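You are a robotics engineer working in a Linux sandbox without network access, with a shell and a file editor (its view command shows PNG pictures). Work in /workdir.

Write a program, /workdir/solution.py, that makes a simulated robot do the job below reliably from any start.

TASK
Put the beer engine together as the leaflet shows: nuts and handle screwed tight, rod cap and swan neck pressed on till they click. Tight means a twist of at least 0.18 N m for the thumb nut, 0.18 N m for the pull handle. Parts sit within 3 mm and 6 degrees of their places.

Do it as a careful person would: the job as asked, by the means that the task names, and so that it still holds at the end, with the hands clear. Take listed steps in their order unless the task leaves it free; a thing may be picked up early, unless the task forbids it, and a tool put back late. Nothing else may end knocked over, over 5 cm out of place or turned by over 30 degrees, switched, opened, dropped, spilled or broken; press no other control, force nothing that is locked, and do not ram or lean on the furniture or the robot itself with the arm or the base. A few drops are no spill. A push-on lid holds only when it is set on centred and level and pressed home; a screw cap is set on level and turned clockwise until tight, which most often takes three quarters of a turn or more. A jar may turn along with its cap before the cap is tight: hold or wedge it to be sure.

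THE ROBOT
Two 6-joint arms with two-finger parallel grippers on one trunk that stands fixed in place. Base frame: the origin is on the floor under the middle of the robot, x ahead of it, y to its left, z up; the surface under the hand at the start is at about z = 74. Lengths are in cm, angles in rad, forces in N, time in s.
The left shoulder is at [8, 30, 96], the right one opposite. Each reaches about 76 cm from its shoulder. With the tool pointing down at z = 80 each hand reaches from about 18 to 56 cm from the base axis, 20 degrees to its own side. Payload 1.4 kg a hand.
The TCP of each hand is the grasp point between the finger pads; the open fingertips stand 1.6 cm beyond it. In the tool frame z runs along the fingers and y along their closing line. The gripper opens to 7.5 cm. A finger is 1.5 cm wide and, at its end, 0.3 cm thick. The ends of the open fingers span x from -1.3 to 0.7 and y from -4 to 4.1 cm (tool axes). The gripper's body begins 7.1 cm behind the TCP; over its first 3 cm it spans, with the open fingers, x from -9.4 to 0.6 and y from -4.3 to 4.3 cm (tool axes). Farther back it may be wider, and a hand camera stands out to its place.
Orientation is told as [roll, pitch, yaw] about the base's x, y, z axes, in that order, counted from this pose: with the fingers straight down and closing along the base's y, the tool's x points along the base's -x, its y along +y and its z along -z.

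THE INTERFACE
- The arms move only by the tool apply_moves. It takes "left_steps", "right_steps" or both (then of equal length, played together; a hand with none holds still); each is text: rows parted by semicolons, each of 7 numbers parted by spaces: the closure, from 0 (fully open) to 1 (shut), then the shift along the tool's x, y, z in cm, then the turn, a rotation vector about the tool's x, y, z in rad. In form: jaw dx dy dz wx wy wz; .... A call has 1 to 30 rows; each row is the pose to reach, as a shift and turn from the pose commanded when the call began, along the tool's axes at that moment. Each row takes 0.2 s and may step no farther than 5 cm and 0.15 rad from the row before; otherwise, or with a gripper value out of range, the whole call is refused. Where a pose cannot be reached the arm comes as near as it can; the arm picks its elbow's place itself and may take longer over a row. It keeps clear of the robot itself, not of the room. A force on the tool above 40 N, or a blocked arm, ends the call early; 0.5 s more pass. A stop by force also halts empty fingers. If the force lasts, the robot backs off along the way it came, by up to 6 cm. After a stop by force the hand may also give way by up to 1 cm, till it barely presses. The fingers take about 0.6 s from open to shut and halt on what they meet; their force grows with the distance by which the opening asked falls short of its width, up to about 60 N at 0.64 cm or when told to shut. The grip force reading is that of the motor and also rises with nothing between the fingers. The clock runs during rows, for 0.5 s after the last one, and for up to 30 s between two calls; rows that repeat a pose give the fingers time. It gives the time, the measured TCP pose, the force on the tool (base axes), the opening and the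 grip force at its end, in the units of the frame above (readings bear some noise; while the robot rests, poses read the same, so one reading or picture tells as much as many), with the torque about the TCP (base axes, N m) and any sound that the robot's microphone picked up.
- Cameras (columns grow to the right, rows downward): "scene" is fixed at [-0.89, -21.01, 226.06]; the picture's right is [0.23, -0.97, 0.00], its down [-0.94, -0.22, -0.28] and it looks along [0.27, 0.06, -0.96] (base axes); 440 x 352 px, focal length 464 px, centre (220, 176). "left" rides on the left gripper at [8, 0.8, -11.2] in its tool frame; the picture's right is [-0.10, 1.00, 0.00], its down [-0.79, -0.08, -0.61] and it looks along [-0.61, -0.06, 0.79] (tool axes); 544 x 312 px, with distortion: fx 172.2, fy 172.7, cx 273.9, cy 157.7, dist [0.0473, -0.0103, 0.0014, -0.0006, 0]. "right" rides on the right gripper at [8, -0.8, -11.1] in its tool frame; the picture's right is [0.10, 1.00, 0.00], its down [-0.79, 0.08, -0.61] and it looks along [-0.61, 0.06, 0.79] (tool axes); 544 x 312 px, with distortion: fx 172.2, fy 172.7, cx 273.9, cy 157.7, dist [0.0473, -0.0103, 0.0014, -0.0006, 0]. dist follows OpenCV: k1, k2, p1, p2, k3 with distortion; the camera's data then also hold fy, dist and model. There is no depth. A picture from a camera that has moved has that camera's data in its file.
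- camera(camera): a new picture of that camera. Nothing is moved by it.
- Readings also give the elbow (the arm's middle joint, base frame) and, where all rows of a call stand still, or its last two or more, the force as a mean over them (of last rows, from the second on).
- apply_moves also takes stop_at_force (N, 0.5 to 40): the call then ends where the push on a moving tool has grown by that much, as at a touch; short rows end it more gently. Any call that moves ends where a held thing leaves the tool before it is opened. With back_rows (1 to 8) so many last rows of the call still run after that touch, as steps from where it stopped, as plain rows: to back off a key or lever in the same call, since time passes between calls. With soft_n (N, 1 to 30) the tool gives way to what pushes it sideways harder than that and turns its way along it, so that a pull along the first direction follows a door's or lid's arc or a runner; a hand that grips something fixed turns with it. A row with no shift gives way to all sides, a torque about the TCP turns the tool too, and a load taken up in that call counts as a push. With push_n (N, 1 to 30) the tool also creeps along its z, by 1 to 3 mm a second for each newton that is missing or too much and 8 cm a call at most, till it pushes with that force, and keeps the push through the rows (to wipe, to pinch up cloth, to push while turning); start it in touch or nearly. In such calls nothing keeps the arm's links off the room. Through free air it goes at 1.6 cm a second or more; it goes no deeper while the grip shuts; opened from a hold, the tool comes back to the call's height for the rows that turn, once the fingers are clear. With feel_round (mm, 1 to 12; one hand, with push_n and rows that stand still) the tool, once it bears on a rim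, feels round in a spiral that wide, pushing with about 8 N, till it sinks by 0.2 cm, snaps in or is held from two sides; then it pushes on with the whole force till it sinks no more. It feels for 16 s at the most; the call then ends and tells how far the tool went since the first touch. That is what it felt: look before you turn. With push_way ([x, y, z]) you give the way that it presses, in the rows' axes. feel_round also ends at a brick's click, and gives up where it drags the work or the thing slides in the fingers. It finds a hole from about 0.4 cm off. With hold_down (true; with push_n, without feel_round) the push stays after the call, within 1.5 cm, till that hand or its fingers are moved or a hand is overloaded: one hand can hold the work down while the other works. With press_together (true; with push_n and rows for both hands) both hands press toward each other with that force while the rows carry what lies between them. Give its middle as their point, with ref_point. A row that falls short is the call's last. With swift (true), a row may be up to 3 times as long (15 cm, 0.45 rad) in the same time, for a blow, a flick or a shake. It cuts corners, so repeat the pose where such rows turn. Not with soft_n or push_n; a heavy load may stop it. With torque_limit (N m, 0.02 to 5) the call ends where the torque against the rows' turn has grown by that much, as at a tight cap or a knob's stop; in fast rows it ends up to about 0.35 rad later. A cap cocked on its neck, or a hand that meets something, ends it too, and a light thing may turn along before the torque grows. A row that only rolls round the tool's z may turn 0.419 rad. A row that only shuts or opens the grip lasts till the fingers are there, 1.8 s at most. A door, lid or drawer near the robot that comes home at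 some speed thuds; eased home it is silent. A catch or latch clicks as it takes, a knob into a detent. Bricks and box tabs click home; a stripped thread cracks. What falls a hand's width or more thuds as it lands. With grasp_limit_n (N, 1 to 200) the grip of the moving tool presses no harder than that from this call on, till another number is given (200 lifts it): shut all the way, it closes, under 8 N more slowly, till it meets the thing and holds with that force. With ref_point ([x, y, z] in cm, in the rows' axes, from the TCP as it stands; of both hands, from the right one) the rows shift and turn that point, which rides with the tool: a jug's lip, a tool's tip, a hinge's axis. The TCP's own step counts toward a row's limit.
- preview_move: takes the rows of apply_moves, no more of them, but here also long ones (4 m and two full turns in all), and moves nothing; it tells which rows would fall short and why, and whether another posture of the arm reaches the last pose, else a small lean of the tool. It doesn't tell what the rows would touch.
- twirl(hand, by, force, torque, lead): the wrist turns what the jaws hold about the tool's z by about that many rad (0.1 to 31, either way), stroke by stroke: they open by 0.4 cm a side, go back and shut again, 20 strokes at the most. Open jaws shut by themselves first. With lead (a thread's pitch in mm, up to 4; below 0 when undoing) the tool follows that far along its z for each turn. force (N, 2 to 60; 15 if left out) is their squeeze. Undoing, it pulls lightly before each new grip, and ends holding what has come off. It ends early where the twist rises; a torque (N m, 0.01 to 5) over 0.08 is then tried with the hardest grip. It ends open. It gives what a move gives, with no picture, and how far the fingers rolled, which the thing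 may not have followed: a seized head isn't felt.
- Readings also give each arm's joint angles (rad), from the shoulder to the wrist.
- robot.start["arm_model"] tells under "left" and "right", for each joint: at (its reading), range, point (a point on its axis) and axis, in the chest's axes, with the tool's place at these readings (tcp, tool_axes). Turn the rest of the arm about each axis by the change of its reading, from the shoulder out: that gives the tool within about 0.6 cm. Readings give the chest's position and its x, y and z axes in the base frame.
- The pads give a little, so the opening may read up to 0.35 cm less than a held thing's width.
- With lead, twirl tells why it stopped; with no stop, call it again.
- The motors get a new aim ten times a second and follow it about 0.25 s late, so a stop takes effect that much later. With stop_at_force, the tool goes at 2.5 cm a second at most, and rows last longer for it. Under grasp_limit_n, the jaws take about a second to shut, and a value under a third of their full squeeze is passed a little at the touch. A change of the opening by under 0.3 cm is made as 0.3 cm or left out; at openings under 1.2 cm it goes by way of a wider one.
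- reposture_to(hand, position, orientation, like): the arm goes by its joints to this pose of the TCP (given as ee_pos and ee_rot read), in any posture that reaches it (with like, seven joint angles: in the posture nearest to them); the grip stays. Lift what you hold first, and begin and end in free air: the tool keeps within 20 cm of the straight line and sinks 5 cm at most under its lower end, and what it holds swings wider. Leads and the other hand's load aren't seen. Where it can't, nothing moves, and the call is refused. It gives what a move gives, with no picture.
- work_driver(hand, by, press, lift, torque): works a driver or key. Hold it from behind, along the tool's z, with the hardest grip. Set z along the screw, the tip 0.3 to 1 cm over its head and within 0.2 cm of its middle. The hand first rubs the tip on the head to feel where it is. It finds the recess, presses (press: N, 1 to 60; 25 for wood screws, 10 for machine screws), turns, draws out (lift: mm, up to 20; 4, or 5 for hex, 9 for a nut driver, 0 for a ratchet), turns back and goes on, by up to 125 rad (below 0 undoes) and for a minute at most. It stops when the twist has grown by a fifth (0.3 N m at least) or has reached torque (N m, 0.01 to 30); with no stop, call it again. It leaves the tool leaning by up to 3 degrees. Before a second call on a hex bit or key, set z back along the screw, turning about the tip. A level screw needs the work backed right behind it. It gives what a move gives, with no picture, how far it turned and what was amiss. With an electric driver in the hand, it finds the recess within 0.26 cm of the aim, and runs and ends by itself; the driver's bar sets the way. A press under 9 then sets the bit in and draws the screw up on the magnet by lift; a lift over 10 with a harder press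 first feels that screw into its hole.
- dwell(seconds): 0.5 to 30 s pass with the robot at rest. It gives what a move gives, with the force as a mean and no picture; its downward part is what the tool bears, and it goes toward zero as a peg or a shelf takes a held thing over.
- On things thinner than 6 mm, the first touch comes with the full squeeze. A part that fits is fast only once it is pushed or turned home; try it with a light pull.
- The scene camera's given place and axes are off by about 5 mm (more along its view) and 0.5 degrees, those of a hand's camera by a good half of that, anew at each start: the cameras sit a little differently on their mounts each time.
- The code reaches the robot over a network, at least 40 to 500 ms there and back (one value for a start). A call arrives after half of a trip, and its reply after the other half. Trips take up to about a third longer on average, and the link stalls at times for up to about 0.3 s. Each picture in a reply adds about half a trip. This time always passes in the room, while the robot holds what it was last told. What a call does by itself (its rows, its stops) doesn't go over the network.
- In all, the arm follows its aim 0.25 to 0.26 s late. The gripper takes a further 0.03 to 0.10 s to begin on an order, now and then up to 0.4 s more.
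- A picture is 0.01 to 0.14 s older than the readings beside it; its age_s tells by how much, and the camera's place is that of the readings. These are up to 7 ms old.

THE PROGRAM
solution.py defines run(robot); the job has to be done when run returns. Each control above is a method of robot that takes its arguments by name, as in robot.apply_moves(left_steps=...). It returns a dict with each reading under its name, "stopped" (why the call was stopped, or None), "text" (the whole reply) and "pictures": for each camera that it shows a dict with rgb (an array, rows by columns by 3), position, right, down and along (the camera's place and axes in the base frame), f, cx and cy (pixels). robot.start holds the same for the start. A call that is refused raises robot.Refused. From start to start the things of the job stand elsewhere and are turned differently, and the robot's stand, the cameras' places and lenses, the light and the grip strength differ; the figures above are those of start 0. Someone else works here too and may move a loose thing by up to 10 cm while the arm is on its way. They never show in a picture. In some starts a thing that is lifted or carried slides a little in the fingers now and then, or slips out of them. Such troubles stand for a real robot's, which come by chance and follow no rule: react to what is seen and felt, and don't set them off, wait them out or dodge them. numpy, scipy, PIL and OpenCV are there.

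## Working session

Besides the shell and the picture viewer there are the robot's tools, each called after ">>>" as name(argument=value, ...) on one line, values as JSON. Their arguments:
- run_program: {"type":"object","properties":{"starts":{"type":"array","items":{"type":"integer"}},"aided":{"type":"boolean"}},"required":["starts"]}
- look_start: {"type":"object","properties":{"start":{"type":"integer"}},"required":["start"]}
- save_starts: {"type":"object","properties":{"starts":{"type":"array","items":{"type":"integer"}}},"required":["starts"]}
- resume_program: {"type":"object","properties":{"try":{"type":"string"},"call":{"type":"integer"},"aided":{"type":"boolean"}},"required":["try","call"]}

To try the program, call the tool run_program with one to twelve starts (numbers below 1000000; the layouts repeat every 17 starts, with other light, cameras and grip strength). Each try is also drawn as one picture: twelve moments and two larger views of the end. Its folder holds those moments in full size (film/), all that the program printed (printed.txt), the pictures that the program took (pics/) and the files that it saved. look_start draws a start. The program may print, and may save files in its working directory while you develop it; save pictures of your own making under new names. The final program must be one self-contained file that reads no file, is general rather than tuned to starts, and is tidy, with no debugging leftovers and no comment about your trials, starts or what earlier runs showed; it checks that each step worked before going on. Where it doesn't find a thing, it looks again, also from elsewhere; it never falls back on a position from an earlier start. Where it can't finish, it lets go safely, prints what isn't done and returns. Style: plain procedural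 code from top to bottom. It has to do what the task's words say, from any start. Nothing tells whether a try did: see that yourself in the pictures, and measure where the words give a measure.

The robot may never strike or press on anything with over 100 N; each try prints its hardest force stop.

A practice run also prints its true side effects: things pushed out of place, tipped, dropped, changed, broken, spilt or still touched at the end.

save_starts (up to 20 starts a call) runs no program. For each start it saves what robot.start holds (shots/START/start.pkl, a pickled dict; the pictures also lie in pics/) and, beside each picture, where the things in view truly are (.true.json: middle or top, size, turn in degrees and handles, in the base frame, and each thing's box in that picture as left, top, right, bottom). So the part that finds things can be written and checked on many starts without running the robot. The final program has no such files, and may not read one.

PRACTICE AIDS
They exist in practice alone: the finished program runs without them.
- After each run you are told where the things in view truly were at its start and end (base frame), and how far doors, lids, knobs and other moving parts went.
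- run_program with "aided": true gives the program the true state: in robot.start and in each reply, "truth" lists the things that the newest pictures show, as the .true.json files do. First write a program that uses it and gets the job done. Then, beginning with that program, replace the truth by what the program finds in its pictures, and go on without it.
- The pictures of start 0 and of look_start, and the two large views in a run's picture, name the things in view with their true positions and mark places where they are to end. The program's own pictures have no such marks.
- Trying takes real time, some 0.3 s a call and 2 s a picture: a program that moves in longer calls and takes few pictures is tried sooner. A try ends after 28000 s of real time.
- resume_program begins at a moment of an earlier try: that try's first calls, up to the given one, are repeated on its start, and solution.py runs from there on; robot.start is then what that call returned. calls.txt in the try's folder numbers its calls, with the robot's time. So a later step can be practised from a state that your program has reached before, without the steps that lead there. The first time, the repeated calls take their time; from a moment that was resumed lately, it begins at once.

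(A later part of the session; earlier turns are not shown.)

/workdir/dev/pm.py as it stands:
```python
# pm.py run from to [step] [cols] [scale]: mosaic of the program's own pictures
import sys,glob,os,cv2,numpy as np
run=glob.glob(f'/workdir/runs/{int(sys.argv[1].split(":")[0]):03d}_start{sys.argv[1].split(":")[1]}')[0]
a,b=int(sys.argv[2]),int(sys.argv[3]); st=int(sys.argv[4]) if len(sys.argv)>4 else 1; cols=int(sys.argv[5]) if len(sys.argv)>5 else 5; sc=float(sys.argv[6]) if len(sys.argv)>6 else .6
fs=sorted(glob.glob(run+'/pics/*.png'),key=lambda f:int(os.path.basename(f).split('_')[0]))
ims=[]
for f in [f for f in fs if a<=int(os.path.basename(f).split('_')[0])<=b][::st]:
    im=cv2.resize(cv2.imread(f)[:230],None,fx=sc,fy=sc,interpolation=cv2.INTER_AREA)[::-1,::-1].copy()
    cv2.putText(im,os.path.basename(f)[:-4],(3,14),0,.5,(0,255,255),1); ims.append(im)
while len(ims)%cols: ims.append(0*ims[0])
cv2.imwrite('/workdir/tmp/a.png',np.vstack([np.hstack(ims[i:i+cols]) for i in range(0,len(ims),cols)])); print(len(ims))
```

```bash
cd /workdir && cat src/80_handle.py
```

```text
# ---------------------------------------------------------------- taking and carrying parts

CAMERA_PLAY = np.array([0.12, 0.12, 0.12, 0.004, 0.004, 0.004])
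SLID_PLAY = np.array([0.45, 0.08, 0.45, 0.03, 0.15, 0.03])
SEATED_PLAY = np.array([0.08, 0.08, 0.08, 0.006, 0.006, 0.015])


def centre_of(part):
    return pose(carry(part.T, [part.kind.middle])[0])


def sight(view, part, least, *plays):
    """Finds a resting part within the first play, or clearly better within another. A small miss is mostly the arm's own."""
    fits = [fit([(view, cover(view, part))], part.shape, part.T, centre_of(part), play, 5, True) for play in plays]
    found = clearly_best(fits, 0.14)
    if found.count > 20 and found.score * faintness(found, part.shape) < least * 0.6 ** part.doubts:
        part.doubts += 1
        raise Trouble(f"the {part.name} is not where it was")
    back = pose((carry(part.T, [part.kind.middle]) - carry(found.T, [part.kind.middle]))[0] * (0.7, 0.7, 1))
    part.T, view.T, view.arm.stand = back @ found.T, back @ view.T, back @ view.arm.stand
    return found


def close_in(arm, part, T, step):
    """Glides the open hand toward a part. It has to meet nothing, though a touch is borne the more grips have failed."""
    glide(arm, T, step)
    if length(arm.force * (0.6, 0.6, 1)) > 7 + 3 * len(part.failures):
        raise Trouble(f"the hand met something on its way to the {part.name}")


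def wrong_end(part, move):
    """The poppet's ends look alike, but its knob is thicker than its stem, so the opening tells which one is held."""
    return part.name == "inlet poppet" and move.width < 2 and (move.arm.width + 0.095 > 1.2) != (move.width > 1.2)


def take(part, move):
    """Looks at a part, grips it as planned and lifts it, unless it proves to lie the other way round."""
    arm, wide = move.arm, min(move.width + 1.4, OPEN)
    arm.stand, relative = arm.base, inverse(part.T) @ move.take
    before = pose(move.approach) @ move.take
    above = pose([(*(back * move.approach[:2]), up) for up in (7, 5, 3, 0) for back in (0, 0.6, 1.2)]) @ before
    travel(arm, above[np.argmax(ease(arm, above, wide, obstacles(), 1.5) > 0.5)], wide)
    found = sight(look(arm), part, 0.18, (0.7, 0.7, 0.3, part.lean, part.lean, 0.1))
    before = pose(move.approach) @ part.T @ relative
    travel(arm, before)
    settle(arm, before, 0.2, 1)
    found = sight(look(arm), part, 0.15, np.hstack([found.play, 0.06 * np.eye(6, 3)]), (0.7, 0.7, 0.08, 0, 0, 0.03))
    arm.way_back = move.approach
    close = pose(0.2 * move.approach) @ part.T @ relative
    close_in(arm, part, close, 0.9)
    learn_lag(arm, close, 0.7)
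    sight(look(arm), part, 0.05, np.hstack([found.play, 0.04 * np.eye(6, 3)]))
    goal = part.T @ relative
    close_in(arm, part, goal, 0.3)
    settle(arm, goal, 0.15, 1)
    for squeeze in (6, part.kind.squeeze):
        set_jaws(arm, 0, grasp_limit_n=squeeze)
    if not -0.45 < arm.width - move.width < 0.25:
        raise Trouble(f"the hand shut to {arm.width} cm on the {part.name}")
    if wrong_end(part, move):
        part.T = part.T @ pose(2 * part.kind.middle) @ spin(EX, np.pi)
        return free_hand(arm)
    arm.load, part.in_hand, part.move, move.held = part, inverse(move.G), move, arm.width
    arm.way_back = part.lift
    glide(arm, pose(part.lift) @ goal, 1.2)
    arm.way_back, part.lift, part.lean, part.doubts = None, 2.5 * EZ, 0.008, 0


def holds(arm):
    return arm.load is not None and arm.width > min(0.5 * arm.load.move.held, 0.4)


def grip_play(part):
    """How a held part may sit off its place in the hand; a small one is hardly turned by its weight."""
    lever = length(carry(part.in_hand, part.shape.edges[:, :3])[:, ::2]).max()
    roll = np.r_[0, 0, 0, 0.05 * (part.move.width in part.kind.rolls) * part.in_hand[:3, 2]]
    return np.linalg.cholesky(np.diag([0.15, 0.04, 0.15, 0.012, 0.005 * (lever + 1), 0.012]) ** 2 + np.outer(roll, roll))


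def find_in_hand(part, views, give, expected, rivals=()):
    """Fits the held part to views. It is taken to have slid, to a rival pose or another, only where that suits them clearly better."""
    sights, tool = [(view, cover(view, part)) for view in views], views[0].tool
    fits = [fit(sights, part.shape, T, tool, give * grip_play(part), 4, True) for T in (tool @ part.in_hand, *rivals)]
    found = clearly_best(fits, 0.08 if len(views) == 1 else 0)
    for margin in (0.13, 0.04, 0.04) * int(found.score < expected):
        slid = fit(sights, part.shape, found.T, tool, np.hstack([np.diag(SLID_PLAY), grip_play(part)]), 8, True)
        found = clearly_best([found, slid], margin / len(views))
        if found is not slid:
            break
    part.T, part.in_hand, part.score = found.T, inverse(tool) @ found.T, found.score
    return found


def held_grips(part):
    """The grip on a held part as it was measured and on the way to the planned one, and how much each counts."""
    return between(inverse(part.in_hand), part.move.G, np.linspace(0, 1, 4)), np.full(4, part.move.width), 0.2 ** np.arange(4)


def check_grip(arm):
    if not holds(arm):
        raise Trouble(f"the {arm.load.name} slipped out of the hand")


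def check_load(arm):
    """Finds how the part truly sits in the hand: as it was gripped, as it was last seen or, if it is long, lower down."""
    check_grip(arm)
    part, view = arm.load, look(arm)
    last, part.in_hand = part.in_hand, inverse(part.move.G)
    lower = pose(np.outer(np.arange(1.3, 0.2 * part.kind.span[2], 1.2), -EZ)) @ view.tool @ part.in_hand
    find_in_hand(part, [view], 1, 0.25, [view.tool @ last, *lower])


def check_room(arm, tool):
    """The body of the hand has to keep clear at the pose, however the part has come to sit in it."""
    body = arm.balls[:, 2] < -3
    if gaps(obstacles(), carry(tool[None], jaw_balls(arm, arm.width)[body]), arm.balls[body, 3])[0] < -0.25:
        arm.load.sure = False
        raise Trouble(f"the {arm.load.name} has turned in the hand")


def locate(view, play, *without):
    """Corrects where a view was taken from by the engine in it, without play as a new sighting; tells whether it could."""
    camera = sight_engine(view) if play is None else None
    hiding, body = landmark(view, *without)
    for doubt in [2.5 * CAMERA_PLAY] if play is None else [play, 2.5 * play]:
        if camera is None:
            found = fit([(view, hiding)], body, world.engine, pose(view.tool[:3, 3]), doubt, 4)
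            camera = world.engine @ inverse(found.T) @ view.T if found.score > 0.27 and found.count > 50 else None
    if camera is not None:
        view.T, view.tool = camera, camera @ inverse(view.arm.mount)
        view.hands[0] = view.hands[0][0], view.tool
    return camera is not None


def seat_sights(views, part):
    """The views that can be located by the engine, or else all of them, each with the solids that may hide a part in it."""
    return [(view, cover(view, part)) for view in [view for view in views if locate(view, CAMERA_PLAY, part)] or views]


def find_hand(arm, play, *without):
    """Corrects where a hand is by the engine in a new picture of its camera."""
    view = look(arm)
    locate(view, play, *without)
    arm.stand = view.tool @ inverse(now(arm)) @ arm.stand


def measure(arm, support=None, afresh=False, bearing=False):
    """Finds both hands, the held part and what it is to sit on, all against the engine, in two new pictures.

    A hand that bears on something bends away from its readings, so its calibration stays as it is.
    """
    check_grip(arm)
    part, views = arm.load, [look(arm), look(other(arm))]
    locate(views[0], None if afresh else CAMERA_PLAY * (1, 1, 2.5 if bearing else 1, 1, 1, 1) * (1 + arm.bearing / 20))
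    if afresh:
        locate(views[1], None)
    views[1].hands[1] = views[0].hands[0]
    as_gripped = [views[0].tool @ inverse(part.move.G)] * int(pace(inverse(part.in_hand), part.move.G) > 1)
    find_in_hand(part, views, 1.4 if afresh or bearing else 0.7, 1 if afresh else 0.8 * part.score, as_gripped)
    frame = pose(part.T[:3, 3])

    def play(slot, T, doubt):
        out = np.zeros((6, 28))
        out[:, 6 * slot:6 * slot + 6] = untwist(inverse(frame) @ moved(frame, T, 1e-3 * doubt.T)).T / 1e-3
        return out

    cameras = [play(slot, view.tool, 0.5 * np.diag(CAMERA_PLAY)) for slot, view in enumerate(views)]
    bodies = [(part, cameras[0] + play(2, views[0].tool, 0.6 * grip_play(part)))]
    if support:
        bodies.append((support, play(3, centre_of(support), np.diag(SEATED_PLAY))))
    pairs, columns = [], iter(np.eye(28)[24:])
    for view, camera in zip(views, cameras):
        pairs.append((view, *landmark(view, support), world.engine, -camera))
        for thing, own in bodies:
            shown = view, cover(view, thing), thing.shape, thing.T
            pairs.append((*shown, own - camera + np.outer(ray_play(*shown, frame), next(columns))))
    found = refine(pairs, frame, np.zeros(28), (2.5, 1.6, 1.4))
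    for view, camera in zip(views, cameras):
        view.tool = moved(view.tool, frame, camera @ found.x)
        view.T = view.tool @ view.arm.mount
        if not bearing:
            view.arm.stand = view.tool @ inverse(now(view.arm)) @ view.arm.stand
    for thing, own in bodies:
        thing.T = moved(thing.T, frame, own @ found.x)
    part.in_hand, side = inverse(views[0].tool) @ part.T, len(bodies) + 2
    part.sure = found.scores[side] > 0.13 or found.counts[side] < 25
    return found


def put_down(part, move):
    """Sets the held part on the table and lets go."""
    arm, goal = move.arm, move.place @ inverse(part.in_hand)
    check_room(arm, goal)
    travel(arm, shift(z=2) @ goal)
    glide(arm, shift(z=0.5) @ goal)
    settle(arm, shift(z=0.5) @ goal, 0.12, 1)
    glide(arm, shift(z=-0.1) @ goal, 0.3)
    let_go(arm, move, 1.2)
    part.T = move.place


def lay_aside(part, move):
    """Puts the held part on the table, wherever the present grip allows: as it rests by itself, or as nearly so as can be."""
    check_load(move.arm)
    G, widths = inverse(part.in_hand)[None], np.array([move.width])
    for scatter in (0, 0.1, 0.2, 0.4, 0.6, 1, 2):
        ups = np.repeat(part.kind.rests[:, 2, :3], 3 if scatter else 1, 0)
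        places, steady = table_places(part, resting(part.shape, ups + world.chance.normal(0, scatter, ups.shape)))
        score, tools, backs = stands(move.arm, part, shift(z=min(2 * scatter, 0.8)) @ places, G, widths, 2.5 * EZ, 1.2, 3)
        if score.max() > 0:
            best = np.argmax(score * steady * world.chance.uniform(0.8, 1, score.shape)), 0
            move.place, move.back = tools[best] @ part.in_hand, backs[best]
            return put_down(part, move)
    raise Trouble(f"the {part.name} cannot be put down")


def let_go(arm, move, wider):
    arm.load, arm.way_back = None, move.back
    set_jaws(arm, min(move.width + wider, OPEN))
    back_off(arm)


def back_off(arm):
    """Draws the hand away from what its fingers are round."""
    way, arm.way_back = arm.way_back, None
    if way is not None:
        glide(arm, pose(way) @ now(arm), 1.0)


def free_hand(arm):
    """Draws a hand back from its work, and opens it first unless it holds its part."""
    if arm.load:
        set_jaws(arm, 0)
    if not holds(arm):
        arm.load = None
        if arm.way_back is not None:
            set_jaws(arm, min(arm.width + 0.8, OPEN))
    back_off(arm)
    resync(arm)
```

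```bash
cd /workdir && python3 dev/pm.py 62:136 778 812 1 4 0.62 && cp tmp/a.png tmp/a1.png && python3 dev/pm.py 62:136 891 931 1 4 0.62; cat src/85_seat.py
```

```text
16
24


# ---------------------------------------------------------------- seating parts

def named(name):
    return next((thing for thing in world.things if thing.name == name), None)


def target(step, move, gap):
    """The pose of the part when it is the gap short of its seat, for one or many gaps."""
    off = np.zeros(3)
    if step.support and np.max(gap) > step.guided:
        off = (carry(step.support.T, [step.mate]) - carry(world.engine @ step.support.seat, [step.mate]))[0] * (1, 1, 0)
    return pose(off + move.aside + np.multiply.outer(gap, way_out(step))) @ move.place


def hold_at(arm, place):
    """The tool pose that puts the held part at a pose."""
    return place @ inverse(arm.load.in_hand)


def gap_of(step, move, T=None):
    """How far a pose of the part is from the seat; without a pose, by the arm's readings."""
    T = now(move.arm) @ move.arm.load.in_hand if T is None else T
    return (T - move.place)[:3, 3] @ way_out(step)


def choose_stand(part, step, move):
    """Picks how the hand will stand at the seat, by how the part truly sits in it."""
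    G, widths, worth = held_grips(part)
    score, tools, backs = seat_stands(move.arm, part, step, G, widths)
    score *= worth * (length((G - G[0])[:, :3, 3]) < 0.5) * (pace(G, G[0]) < 4)
    if score.max() <= 0:
        raise Trouble(f"the {part.name} sits badly in the hand")
    best = np.unravel_index(score.argmax(), score.shape)
    move.place, move.back, move.aside = tools[best] @ inverse(G[best[1]]), backs[best], np.zeros(3)


def find_from_outside(arm, places, busy):
    """Corrects where a hand is whose own camera misses the engine, by two views of its load from the other hand."""
    part, watcher, views, tool = arm.load, other(arm), [], now(arm)
    for second in (True, False):
        post_watcher(watcher, part, places, busy, second)
        views.append(look(watcher))
    if all([locate(view, None) for view in views]):
        sights, play = [(view, cover(view, part)) for view in views], np.hstack([0.4 * np.eye(6, 3), grip_play(part)])
        found = fit(sights, part.shape, tool @ part.in_hand, tool, play, 8, True)
        if found.scores.min() > 0.15:
            arm.stand = moved(arm.stand, tool, play[:, :3] @ found.x[:3])


def bring(part, step, move):
    """Carries the part to before its seat and posts the other hand as a watcher."""
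    arm, first = move.arm, step.entries[0]
    check_load(arm)
    arm.stand = arm.base
    choose_stand(part, step, move)
    hovers = first + np.array([1.5, 1.2, 0.9, 0.6])
    hover = hovers[np.argmax(slack(arm, angles(arm, hold_at(arm, target(step, move, hovers)))) > 0.02)]
    places = target(step, move, [first, 0, hover])
    tools = hold_at(arm, places)
    travel(arm, tools[2])
    swept = [turned(tools[1], places[1], angle) for angle in np.arange(1, step.sweep, 5) * 5 * DEG]
    busy = [*tools, pose(move.back) @ tools[1], *swept]
    post_watcher(other(arm), part, places[:2], busy)
    check_load(arm)
    if measure(arm, step.support, afresh=True).counts[0] < 100:
        check_load(arm)
        find_from_outside(arm, places[:2], busy)
        measure(arm, step.support, afresh=True)
    move.in_hand = part.in_hand


def line_up(step, move, gap, within=0.12, rounds=3):
    """Brings the held part straight before its seat, by what both cameras show.

    It always comes in along the way to the seat, so that the joints' friction acts as it will further on.
    """
    arm = move.arm
    for gain in (0.9, 0.6, 0.6, 0.6)[:rounds]:
        goals = hold_at(arm, target(step, move, gap + np.array([0.4, 0.25, 0.1, 0])))
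        send(arm, np.concatenate([straight(now(arm), goals[0], 0.8), goals]))
        learn_lag(arm, goals[-1], gain)
        measure(arm, step.support)
        error = miss(arm.load.T, target(step, move, gap))
        if length(np.cross(error[:3], way_out(step))) < within and length(error[3:]) < 0.025:
            return


def advance(step, move, gap, most):
    """Moves the held part along its way until the readings put it at the gap, or the most force does not move it.

    A part that sticks is moved on by force, as aiming far ahead of it would bend the wrist and cock the part.
    """
    arm, way = move.arm, -way_out(step)
    (soft, strength), here = softness(arm, way), gap_of(step, move)
    told, bearing, force, gone = here, arm.bearing, arm.bearing, 0.3
    while here > gap + 0.08 and not world.clicked:
        goal = max(here - np.clip(0.25 + gone, 0.25, 0.7), gap)
        limit = max(min(most, strength) - (here - goal) / soft, 0)
        force, rows = min(force, limit), int(abs(told - goal) / 0.16) + 2
        send(arm, hold_at(arm, target(step, move, np.linspace(told, goal, rows)[1:])),
             np.outer(np.linspace(bearing, force, rows)[1:], way))
        gone, here, told, bearing = here - gap_of(step, move), gap_of(step, move), goal, force
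        if gone < 0.08 and force > limit - 1:
            return
        force = max(force + 0.8 * (here - goal) / soft + 2.3 * (gone < 0.08), 0)


def seen_gap(part, step, move):
    """Measures the gap in new pictures, as the readings miss how the arm bends and the part slides under a push."""
    measure(move.arm, step.support, bearing=True)
    if length(np.cross((part.T - move.place)[:3, 3], way_out(step))) > 1.2 and not world.clicked:
        raise Trouble(f"the {part.name} has gone past its seat")
    return gap_of(step, move, part.T)


def enter(part, step, move, entry):
    """Tries with light touches, on a spiral round the aim, until the part has found the hole or peg at this gap."""
    pitch = 0.07 + 0.035 * any(failed is move for failed in part.failures)
    for attempt in range(14):
        move.aside = (world.engine @ step.seat @ spin(EZ, 2.4 * attempt))[:3, 0] * pitch * (np.sign(attempt) + np.sqrt(attempt))
        line_up(step, move, entry + 0.3, rounds=2 if attempt else 3)
        if pace(inverse(part.in_hand), inverse(move.in_hand)) > 3.5:
            raise Trouble(f"the {part.name} has turned in the hand")
        check_room(move.arm, hold_at(move.arm, move.place))
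        for most in (7 + attempt / 4, 14, 21, 28)[:4 if step.tight else 2]:
            advance(step, move, max(entry - 0.9, -0.15), most)
            gap = seen_gap(part, step, move)
            if gap < max(entry - 0.5, step.home) or world.clicked:
                return gap
            if gap > entry - 0.25:
                break
        if attempt > 3 and not part.sure:
            break
    raise Trouble(f"the {part.name} does not find its way in")


def insert(part, step, move):
    """Leads the part past each place where it has to enter, and on till it is home; gives the gap that is left."""
    move.arm.way_back = (step.entries[0] + 1) * way_out(step)
    gap = enter(part, step, move, step.entries[0])
    for entry in step.entries[1:]:
        advance(step, move, entry + 0.7, 10)
        gap = enter(part, step, move, entry)
    for most in (10, 18, 26, 26, 32, 32)[:6 if step.tight else 3]:
        if not world.clicked and (gap > step.home * (0.65 if step.tight else 1) or most == 10 and step.finish is release):
            with suppress(Trouble):
                advance(step, move, gap_of(step, move) - max(gap, 0) - (0.8 if step.tight else 0.3), most)
            gap = seen_gap(part, step, move)
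    if gap > step.home + 0.5 * step.pressed and not world.clicked:
        raise Trouble(f"the {part.name} does not go home")
    return gap


def check_seat(part, stuck=(), rise=0.5):
    """Finds a part that was let go at its seat with both cameras. It may be in one of the stuck poses, or askew and risen."""
    sights = seat_sights([look(arm) for arm in world.arms], part)
    fits = [fit(sights, part.shape, T, T @ pose(part.kind.middle), (0.12, 0.12, 0.22, 0.03, 0.03, 0.03), 5, True)
            for T in part.T @ [np.eye(4), *stuck]]
    askew = fit(sights, part.shape, part.T, part.T, (0.25, 0.25, rise, 0.13, 0.13, 0.06), 8, True)
    found = clearly_best([clearly_best(fits, 0.05), askew], 0.18)
    part.T = found.T
    return found
```

View /workdir/tmp/a1.png

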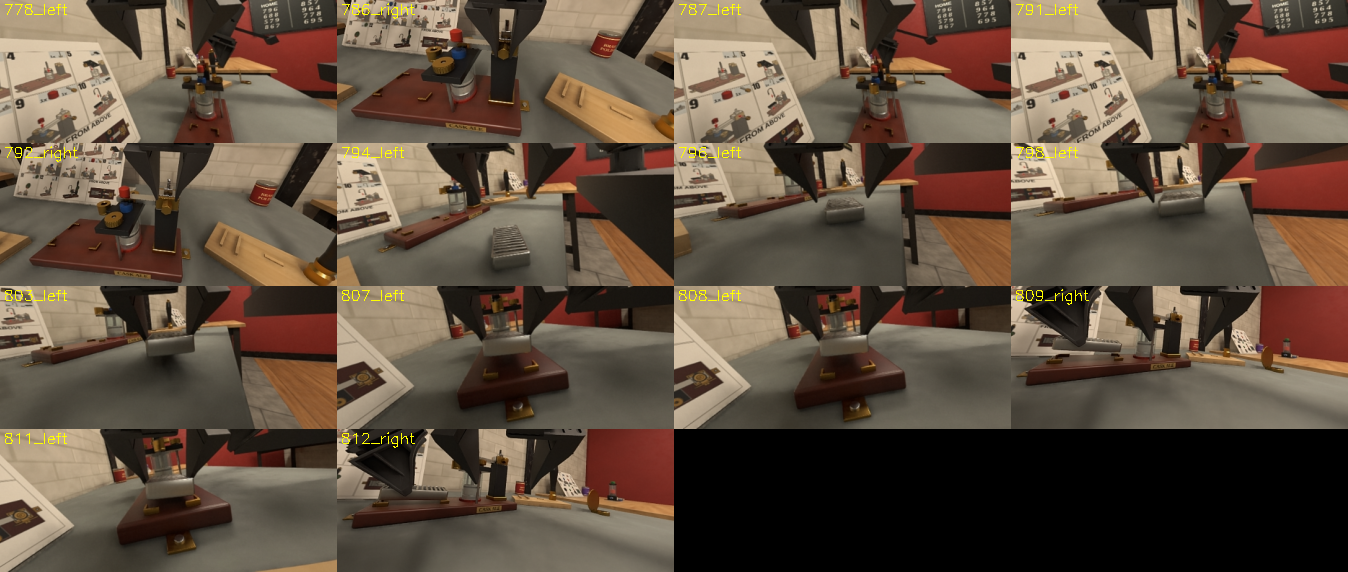

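View /workdir/tmp/a.png

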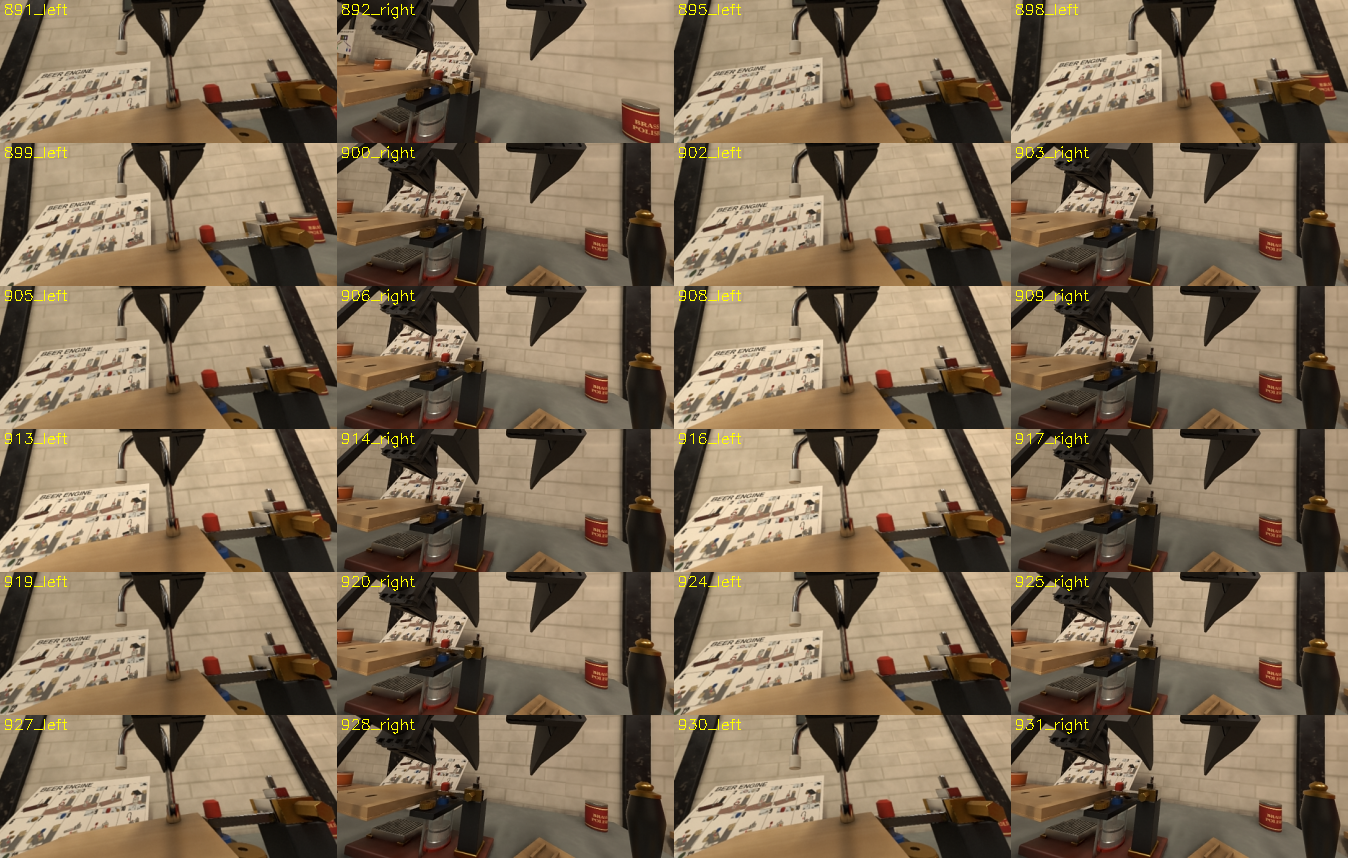

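```bash
cd /workdir && python3 dev/pm.py 62:136 832 862 1 4 0.62; cat src/86_finish.py | head -80; grep -n -i -E "block|board|holder" src/*.py | cut -c1-200
```

```text
16


# ---------------------------------------------------------------- making parts fast

PITCH, STROKE_LOSS, LOOSE, TIGHT = 0.1, 6 * DEG, 0.12, 0.3


def release(part, step, move):
    """Eases the push on a seated part, all but a little on a tight one, and lets go of it."""
    glide(move.arm, hold_at(move.arm, target(step, move, gap_of(step, move, part.T) - 0.3 * step.tight)))
    let_go(move.arm, move, step.wider)


def lodge(part, step, move):
    """Slides a leaning part's low side against its stops, so that its high side will fall in, and lets go of it."""
    lean = move.place[:3, 2] - way_out(step)
    move.aside = move.aside + 0.45 * lean / max(length(lean), 0.08)
    release(part, step, move)


def hook(part, step, move):
    """Draws the ring's low side against the boss, lowers its high side past the boss's rim and lets it fall."""
    arm, drawn = move.arm, pose(-0.28 * unit(move.place[:3, 2] * (1, 1, 0))) @ move.place
    level = pose(drawn[:3, 3] - 0.3 * EZ, upright_to(drawn[:3, 2]).T @ drawn[:3, :3])
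    tools = hold_at(arm, between(drawn, level, np.linspace(0, 0.85, 6)))
    free = np.cumprod(ease(arm, shift(z=0.6) @ tools, move.width + step.wider, obstacles()) > 0)
    send(arm, np.concatenate([straight(now(arm), tools[0], 0.1), tools[:free.sum()]]))
    let_go(arm, move, step.wider)


def tamp(part):
    """Strokes the ring's high side down with the shut fingers, best laid across its wall, for as long as it sits askew."""
    arm, seat = part.move.arm, world.engine @ part.seat
    aside, swing, tilt = (a.ravel() * DEG for a in np.meshgrid(range(-40, 41, 10), range(0, 360, 15), range(10, 70, 5)))
    for out in (2.82, 2.72, 2.9):
        part.T = seat
        off, part.T = inverse(seat) @ check_seat(part).T, seat
        if off[2, 3] < 0.3 and off[2, 2] > np.cos(6 * DEG) or length(off[:2, 3]) > 0.8:
            return
        tips = pose(np.outer(0.3 * np.maximum(np.sin(swing), 0), EY)) @ pose([[(0, out, 3.4)], [(0, out, 2.7)], [(0, out + 0.1, 1)]])
        strokes = (seat @ spin(EZ, np.arctan2(off[0, 2], -off[1, 2]) + aside) @ tips
                   @ spin(EZ, swing) @ spin(EY, -tilt) @ pose(axes=DOWN) @ shift(-0.47, 0, -1.55))
        score = np.min([ease(arm, shift(z=0.1) @ tools, 0, obstacles(part), 0.35) for tools in strokes], 0)
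        if score.max() <= 0:
            break
        above, near, down = strokes[:, np.argmax(score * np.cos(aside) * (1.3 + np.sin(swing)))]
        set_jaws(arm, 0)
        travel(arm, above)
        arm.way_back = 2.5 * EZ
        find_hand(arm, CAMERA_PLAY, part)
        glide(arm, near, 0.3)
        learn_lag(arm, near, 0.7)
        send(arm, between(near, down, np.linspace(0, 1, 12)), np.outer(np.maximum(np.linspace(-2, 3, 12), 0), -EZ))
        back_off(arm)
    part.doubts += 1


def press(part, step, move):
    """Presses the held part on, straight and ever harder, until it clicks. The wrist may give out at the hardest pushes."""
    arm, way, across = move.arm, -way_out(step), np.zeros(3)
    goal = hold_at(arm, target(step, move, gap_of(step, move, part.T) - 0.2))
    for force in range(11, 39, 3):
        if not world.clicked:
            with suppress(Trouble):
                send(arm, [goal] * 2, force * way + across)
                across += 0.5 * (arm.force - (arm.force @ way) * way)
    if not world.clicked:
        raise Trouble(f"the {part.name} does not click")
    seen_gap(part, step, move)
    release(part, step, move)


def hand_at(move, angle):
    """The tool round a threaded part, after one or many clockwise turns."""
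    return turned(move.place @ shift(z=0.15) @ move.G, move.place, angle)


def turning_arc(part, move):
    """The turns between which the open hand keeps clear."""
    turns = np.arange(-10, 76, 2.5) * DEG
src/40_models.py:70:def board_shape():
src/40_models.py:162:PEG_BOARD = board_shape()
src/40_models.py:163:PARTS_BLOCK = shape(box(-10, 10, -7.5, 7.5, 0, 2, WOOD))
src/40_models.py:170:# What each holder holds: the part, its pose on the holder, and how deep it is sunk in it.
src/40_models.py:171:HOLDERS = [("parts block", PARTS_BLOCK, [("swan neck", shift(6.15, 4, 0.25), 1.8)]),
src/40_models.py:172:           ("peg board", PEG_BOARD, [("sealing ring", shift(-6.5, 0, 2.78), 0), ("pull handle", shift(7.5, 2, 2.15), 1.4),
src/78_survey.py:139:    for name, body, held in HOLDERS:
src/86_finish.py:82:    blocked = free < min(0.45, 0.8 * free[4])
src/86_finish.py:83:    turns = turns[~blocked & (np.cumsum(blocked) == np.cumsum(blocked)[4])]
```

View /workdir/tmp/a.png

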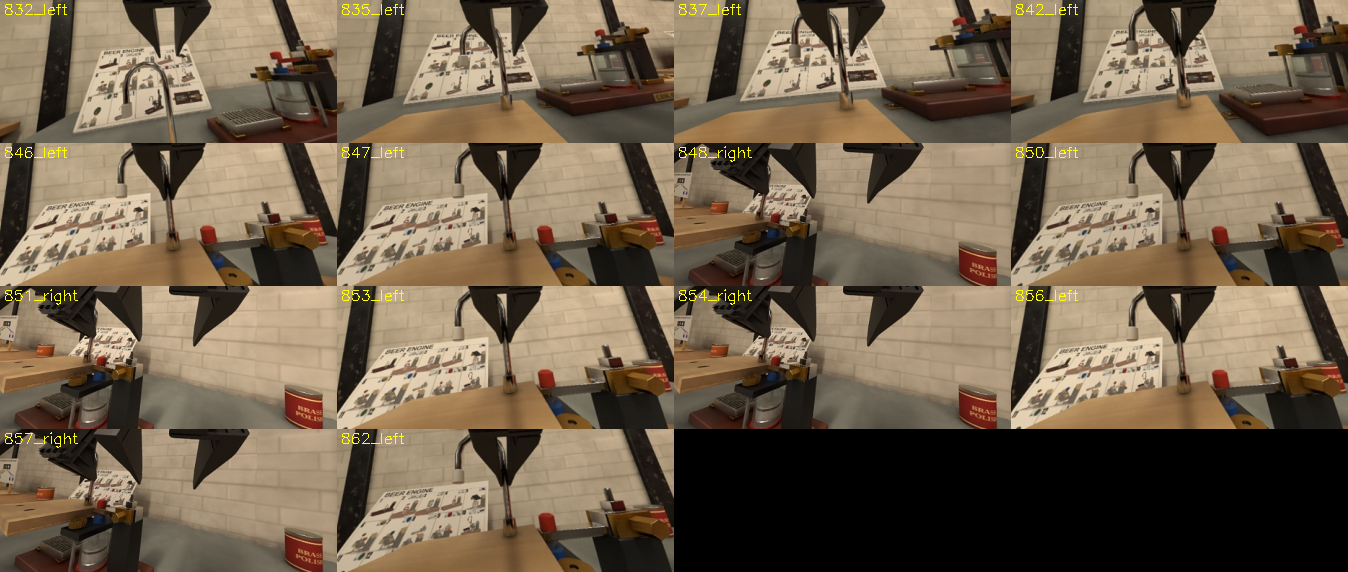

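```bash
cd /workdir && cat src/60_robot.py
```

```text
# ---------------------------------------------------------------- the robot

STIFFNESS = np.array([350, 330, 300, 12, 12, 12])
# Under a push, the links bend by this share of the joints' give, which the readings do not show.
FLEX = np.array([0.3, 0.3, 0.5, 0.065, 0.1, 0.05])
world = SimpleNamespace()


class Trouble(Exception):
    """A step did not go as planned."""


# The numerical searches raise the other two where they are left with nothing to choose from.
MISHAPS = (Trouble, ValueError, IndexError)


def new_arm(side, start):
    """An arm's record. Its true joints are the read ones plus offsets, and its true base is the stand."""
    read = read_pose(start, side)
    told = inverse(read) @ prepare(start["pictures"][side]).T
    return SimpleNamespace(side=side, read=read, home=read, aim=read, lag=np.zeros(6), jaw=0.0, width=OPEN, load=None,
                           synced=10, bearing=0, bent=0, way_back=None, told=told, mount=told, offsets=np.zeros(6),
                           base=np.eye(4), stand=np.eye(4), balls=hand_balls(told))


def read_pose(reply, side):
    return pose(reply[side + "_ee_pos"], Rotation.from_euler("xyz", reply[side + "_ee_rot"]).as_matrix() @ DOWN)


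def other(arm):
    return world.arms[arm.side == "left"]


def angles(arm, T):
    """The true joint angles that put the tool at true poses."""
    return joints(arm.side, inverse(arm.stand) @ T)


def tool_at(arm, q):
    return arm.stand @ links(arm.side, q)[-1]


def now(arm):
    """The true pose of the tool."""
    return tool_at(arm, joints(arm.side, arm.read) + arm.offsets - arm.bent)


def slack(arm, q):
    """How far true joint angles are from the ends of their ranges; negative out of reach. A stretched elbow counts less."""
    q = q - arm.offsets
    return np.nan_to_num(np.minimum((q - LOWEST) * (1, 1, 0.45, 1, 1, 1), HIGHEST - q).min(-1), nan=-1)


def miss(A, B):
    """The shift and turn, in base axes, that take the pose A to B."""
    return np.r_[B[:3, 3] - A[:3, 3], Rotation.from_matrix(B[:3, :3] @ A[:3, :3].T).as_rotvec()]


def call(name, **arguments):
    try:
        reply = getattr(world.robot, name)(**arguments)
    except world.robot.Refused as refusal:
        raise Trouble(f"the robot refused: {refusal}")
    heard = reply.get("text", "").partition("heard:")[2]
    for sound in re.findall("snap|click|pop", heard):
        world.clicked = sound != "pop"
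    if "thud" in heard:
        world.fell = True
    for arm in world.arms:
        if arm.side + "_ee_pos" in reply:
            arm.read, arm.width = read_pose(reply, arm.side), reply[arm.side + "_width"]
            arm.force, arm.torque = np.array(reply[arm.side + "_force"]), np.array(reply[arm.side + "_torque"])
    return reply


def play_rows(arm, aims, jaws=None, **options):
    """Runs the commanded pose through the aims, and the jaws through their closures if given; gives the last reply."""
    chain = np.concatenate([arm.aim[None], aims])
    steps = untwist(inverse(chain[:-1]) @ chain[1:])
    counts = np.maximum(length(steps[:, :3]) / 4.9, length(steps[:, 3:]) / 0.147).astype(int) + 1
    aims = np.concatenate([between(A, B, np.arange(1, n + 1) / n) for A, B, n in zip(chain, chain[1:], counts)])
    jaws = np.repeat(np.broadcast_to(arm.jaw if jaws is None else jaws, len(counts)), counts)
    for batch in np.array_split(np.arange(len(aims)), (len(aims) + 29) // 30):
        rows = np.column_stack([jaws[batch], untwist(inverse(arm.aim) @ aims[batch])])
        text = "; ".join(" ".join(f"{v:.5f}" for v in row) for row in rows)
        reply = call("apply_moves", **{arm.side + "_steps": text}, **options)
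        arm.aim, arm.jaw = aims[batch[-1]], jaws[batch[-1]]
        if reply["stopped"] or "out of reach" in reply["text"] or gave_out(arm):
            arm.aim, arm.lag, arm.synced, arm.bearing, arm.bent = arm.read, np.zeros(6), 0, 0, 0
            if reply["stopped"] and not ("torque_limit" in options and "torque" in reply["stopped"]):
                raise Trouble(f"the {arm.side} arm {reply['stopped']}")
            break
    return reply


def wind_up(arm, q, force):
    """How far the soft joints must be told beyond their angles to give a force at the tool."""
    frames = links(arm.side, q)
    axes = np.stack([frame[:, :3, :3] @ axis for frame, axis in zip(frames, JOINT_AXES)], 1)
    levers = (frames[-1][:, None, :3, 3] - np.stack([frame[:, :3, 3] for frame in frames[:-1]], 1)) / 100
    return np.sum(axes * np.cross(levers, np.reshape(force, (-1, 1, 3))), -1) / STIFFNESS


def gave_out(arm):
    """Whether the hand is turned far from its aim with no force to explain it. The robot has then dropped that aim."""
    return length(miss(arm.aim, arm.read)[3:]) > 0.3 + length(wind_up(arm, joints(arm.side, arm.read[None]), arm.force)[0])


def softness(arm, way):
    """How far the joints let the tool fall short for each newton that it pushes along the way, and the most they stand."""
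    q = angles(arm, now(arm))[None]
    give = wind_up(arm, q, way)
    return (tool_at(arm, q + give) - tool_at(arm, q))[0, :3, 3] @ way, 0.37 / np.abs(give).max()


def send(arm, poses, force=(0, 0, 0), **options):
    """Runs the tool through true poses, a row for each, bearing on what it touches with the force."""
    q = angles(arm, np.reshape(poses, (-1, 4, 4))) - arm.offsets
    if np.isnan(q).any():
        raise Trouble(f"the {arm.side} arm cannot reach")
    bent = FLEX * wind_up(arm, q, force)
    q += bent + wind_up(arm, q, force + (arm.load.kind.weight if arm.load else 0) * EZ)
    arm.bearing, arm.bent = length(np.reshape(force, (-1, 3))[-1]), bent[-1]
    aims = links(arm.side, q)[-1]
    return play_rows(arm, pose(aims[:, :3, 3] + arm.lag[:3], turn(arm.lag[3:]) @ aims[:, :3, :3]), **options)


def resync(arm):
    """With the tool at rest in free air, learns anew where the robot was told to go after a stop."""
    if arm.synced < 10 and not (arm.load and arm.load.kind.weight and arm.synced > 1):
        arm.synced = 1 if pace(arm.aim, arm.read) > 1 else arm.synced + 1
        arm.aim = between(arm.aim, arm.read, 1 / arm.synced)


def straight(A, B, step):
    """Poses on the straight way from A to B, at most the step apart."""
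    way = miss(A, B)
    n = int(max(length(way[:3]), 15 * length(way[3:])) / step) + 1
    return between(A, B, np.arange(1, n + 1) / n)


def glide(arm, T, step=1.5, **options):
    return send(arm, straight(now(arm), T, step), **options)


def learn_lag(arm, T, gain):
    """Notes by how much the tool came to rest off the pose, to make up for it in the moves that follow."""
    most = np.repeat([1.2, 0.04], 3)
    arm.lag = np.clip(arm.lag + gain * miss(now(arm), T), -most, most)


def settle(arm, T, within=0.06, rounds=2):
    """Takes up the joints' friction and sag until the readings put the tool at the pose."""
    for _ in range(rounds):
        error = miss(now(arm), T)
        if length(error[:3]) < within and length(error[3:]) < within / 8:
            break
        learn_lag(arm, T, 0.7)
        send(arm, T)


def set_jaws(arm, width, **options):
    arm.jaw = float(np.clip(1 - width / OPEN, 0, 1))
    return play_rows(arm, arm.aim[None], **options)


def arm_body(arm, T=None):
    """The solids of a hand and of its arm, with the tool at T or where it stands."""
    T = now(arm) if T is None else T
    limbs = [s for c, r in zip(*limb_balls(arm, angles(arm, T))) for s in disc(r, -0.8 * r, 0.8 * r, BLACK, pose(c))]
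    return [(shape([], unseen=hand_solids(arm.width, arm.told)), T), (shape([], unseen=limbs), np.eye(4))]


def look(arm, picture=None):
    """A new picture of the hand's camera, at its calibrated place."""
    view = prepare(picture or call("camera", camera=arm.side)["pictures"][arm.side])
    arm.read = view.read = view.T @ inverse(arm.told)
    view.arm, view.tool = arm, now(arm)
    view.T = view.tool @ arm.mount
    view.hands = arm_body(arm)[:1] + arm_body(other(arm))
    return view
```

```bash
cd /workdir && sed -n 60,200p src/40_models.py | cut -c1-170
```

```text
def handle_shape():
    grip = [(1.13, 4.0), (1.09, 6.2), (1.46, 9.8), (1.82, 13.5), (1.41, 16.5)]
    knob = [(0.6, 17.45), (0.88, 18.15), (0.7, 18.7), (0.3, 19.0)]
    return shape(disc(1.48, 0, 2.05, BRASS, top=1.65) + disc(1.65, 2.05, 2.68, BRASS, top=1.18, rims=(0, 1))
                 + disc(1.18, 2.68, 4.0, BRASS, top=1.34, rims=(0, 1)) + lathe(grip, BLACK)
                 + disc(1.43, 16.5, 16.9, BRASS) + lathe(knob, BRASS))


def board_shape():
    rails = [s for x in (-8.2, -5) for s in box(x - 0.3, x + 0.3, -3.4, 3.4, 2, 2.78, WOOD)]
    return shape(box(-11, 11, -6, 6, 0, 2, WOOD) + rails + box(0, 3, 0.7, 1.5, 2, 2.37, WOOD))


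def tipped(*angles):
    """The directions that point up in a round part that is tipped by these degrees."""
    return [np.array([np.sin(a * DEG), 0, np.cos(a * DEG)]) for a in angles]


def on_axis(*heights):
    return [(0, 0, z) for z in heights]


def resting(body, ups):
    """The poses in which a shape touches the ground with each of these directions pointing up."""
    rests = pose(axes=[upright_to(up).T for up in ups])
    rests[:, 2, 3] = -carry(rests, outline(body, 1e3 * EY)[0])[..., 2].min(1)
    return rests


def model(body, sites, ups, spins=ROUND, squeeze=40, weight=0, rolls=()):
    """A kind of part.

    Sites are the places to grip it: closing line, width, worth and points. Ups are the directions
    that may point up when it lies on the table. Spins are the turns that leave it looking the same.
    Rolls are the widths of the grips in which it may turn about its own z.
    """
    sides = outline(body, 1e3 * EY)[0]
    return SimpleNamespace(shape=body, sites=sites, rests=resting(body, ups), spins=spins, squeeze=squeeze, weight=weight,
                           rolls=rolls, grips={}, middle=(sides.min(0) + sides.max(0)) / 2, span=np.ptp(sides, axis=0))


KINDS = {
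    "sealing ring": model(
        shape(disc(2.9, 0, 0.5, RED, bore=2.37)),
        [(EY, 0.53, 1, [(0, y, z) for y in (-2.635, 2.635) for z in (0.55, 0.7, 0.85)])], tipped(0), squeeze=15),
    "inlet poppet": model(
        shape(disc(0.57, 0, 1.17, WHITE) + disc(1.4, 1.17, 1.52, WHITE) + disc(0.64, 1.52, 2.65, WHITE)),
        [(EY, 1.28, 1, on_axis(2.3, 2.55, 2.8)), (EY, 2.8, 0.4, on_axis(1.3, 1.6, 2)), (EY, 1.12, 0.8, on_axis(0, 0.4))],
        tipped(0, 54, 90, 124, 180), squeeze=25),
    "pump cylinder": model(
        shape(disc(2.72, 0, 7.5, GLASS, bore=2.33)),
        [(EY, 5.44, 1, on_axis(1, 2.5, 4, 5, 6, 6.8))], tipped(0, 90), squeeze=25),
    "piston": model(
        shape(disc(2.25, 0, 1.77, WHITE) + disc(2.25, 1.77, 2.15, BLACK) + disc(2.25, 2.15, 2.5, WHITE)
              + disc(0.48, 2.5, 9.69, STEEL) + disc(0.33, 9.69, 12, STEEL)),
        [(EY, 0.96, 1, on_axis(4.5, 6, 7.5, 8.5)), (EY, 0.66, 0.7, on_axis(11.2))], tipped(0, 101, 90), squeeze=55),
    "cylinder head": model(
        head_shape(),
        [(EX, 5.58, 1, [(0, y, z) for y in (-4.2, -3.2, -2.4, 2.4, 3.2, 4.2) for z in (0.5, 0.9, 1.3)]),
         (EZ, 1.1, 0.6, [(x, y, 0.95) for x in (-2, 0, 2) for y in (-4.5, -3.3, 3.3, 4.5)])],
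        [EZ, unit(np.array([-0.15, 0, -1])), -EX, EY, -EY], ROUND[:1], 55),
    "thumb nut": model(
        shape(disc(0.78, 0, 0.47, BRASS) + disc(1.3, 0.47, 1.58, BRASS, bore=0.28)),
        [(EY, 2.6, 1, on_axis(0.3, 0.7, 1.0, 1.3, 1.6))], tipped(0, 90, 180)),
    "gland bush": model(
        shape(disc(0.7, 0, 0.98, BLUE, bore=0.52) + disc(1.2, 0.98, 2.19, BLUE, bore=0.52)),
        [(EY, 2.4, 1, on_axis(0.8, 1.2, 1.6, 2.0))], tipped(0, 90, 180)),
    "rocker arm": model(
        rocker_shape(),
        [(EX, 1.46, 0.8, on_axis(3.0, 3.5, 3.8)), (EX, 4.3, 1, on_axis(1.6, 2.0, 2.4)),
         (EY, 2.4, 1, on_axis(1.2, 1.8)), (EY, 1.96, 0.7, [(-3.8, 0, z) for z in (0.4, 1.0)]),
         (EZ, 0.88, 0.6, [(-3.8, y, 0.44) for y in (-0.3, 0.3)])],
        [EZ, EY, -EY], ROUND[:1], 55),
    "rod cap": model(
        shape(disc(0.92, 0, 1.45, RED) + disc(0.92, 1.45, 1.8, RED, top=0.36, rims=(0, 0))),
        [(EY, 1.84, 1, on_axis(0.4, 0.8, 1.1, 1.4))], tipped(0, 90, 160), squeeze=55),
    "pivot pin": model(
        shape(disc(0.39, 0, 4.35, STEEL) + disc(0.83, 4.35, 6.16, BRASS)),
        [(EY, 1.64, 1, on_axis(5.0, 5.4, 5.8)), (EY, 0.78, 0.4, on_axis(2.6))], tipped(90, 84, 180)),
    "drip catcher": model(
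        shape(box(-5, 5, -2.8, 2.8, 0, 1.95, STEEL)),
        [(EY, 5.6, 1, [(x, 0, z) for x in (-3.5, -2, 0, 2, 3.5) for z in (1.3, 1.9)]),
         (EZ, 1.95, 0.6, [(x, y, 0.97) for x in (-3, 0, 3) for y in (-2, 2)])],
        [EZ, EY, -EY], ROUND[::36], 55),
    "swan neck": model(
        neck_shape(),  # Best gripped so that both cameras see which way the spout points.
        [(ROUND[a // 5, :3, 0], 0.82, worth * {0: 1, 15: 0.6, 30: 0.5, 165: 0.7}.get(a, 0.15), on_axis(z))
         for a in range(0, 180, 15) for z, worth in ((6, 0.6), (8.5, 1), (11, 0.5))],
        [EY, -EY], ROUND[:1], 55, rolls=(0.82,)),
    "pump clip": model(
        clip_shape(),
        [(EY, 0.34, 1, [(x, -3.02, z) for x, z in ((0, 6.9), (-1.6, 6.3), (1.6, 6.3), (-2.2, 4.7), (2.2, 4.7))]),
         (EX, 6.86, 0.25, [(0, -1.7, z) for z in (2.9, 3.4, 3.9, 4.4)]), (EX, 3.0, 0.5, on_axis(0.6, 1.2))],
        [EZ, EY, unit(np.array([0, -0.85, -0.5]))], ROUND[:1], rolls=(3.0, 6.86)),
    "pull handle": model(
        handle_shape(), [(EY, 3.64, 1, on_axis(13.4)), (EY, 2.88, 0.6, on_axis(16.7)), (EY, 3.3, 0.6, on_axis(1.4))],
        tipped(0, 89), squeeze=55, weight=3.8),
}
FIRM = ("cylinder head", "thumb nut", "gland bush", "rocker arm", "rod cap", "pivot pin")
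BASE = base_shape()
PEG_BOARD = board_shape()
PARTS_BLOCK = shape(box(-10, 10, -7.5, 7.5, 0, 2, WOOD))
SHEET = spin(EX, -27 * DEG)
# Other things: what shows of each, and the room that it takes. The leaflet is told by its foot against the table.
BYSTANDERS = [("leaflet", shape([], loop(list(carry(SHEET, [(-21, 0, 0), (21, 0, 0), (21, 0, 29.7), (-21, 0, 29.7)]))),
                                box(-21, 21, 0.1, 0.6, 0.8, 6, WHITE, SHEET) + box(-21, 21, -3, -0.8, 0.1, 0.3, GREY)),
               shape([], unseen=box(-21.5, 21.5, -0.4, 1, -1, 30, MOTLEY, SHEET) + box(-18, 18, 4, 19, 0, 7, MOTLEY))),
              ("tin", shape(disc(3.6, 0, 10.2, RED)), shape(disc(3.9, 0, 10.5, MOTLEY)))]
# What each holder holds: the part, its pose on the holder, and how deep it is sunk in it.
HOLDERS = [("parts block", PARTS_BLOCK, [("swan neck", shift(6.15, 4, 0.25), 1.8)]),
           ("peg board", PEG_BOARD, [("sealing ring", shift(-6.5, 0, 2.78), 0), ("pull handle", shift(7.5, 2, 2.15), 1.4),
                                     ("pivot pin", shift(1.55, 1.85, 2.85) @ SIDEWAYS, 0)])]
LOOSE_PARTS = ("cylinder head", "drip catcher", "pump clip", "piston", "thumb nut", "thumb nut", "gland bush", "rod cap",
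               "inlet poppet", "rocker arm", "pump cylinder")
```

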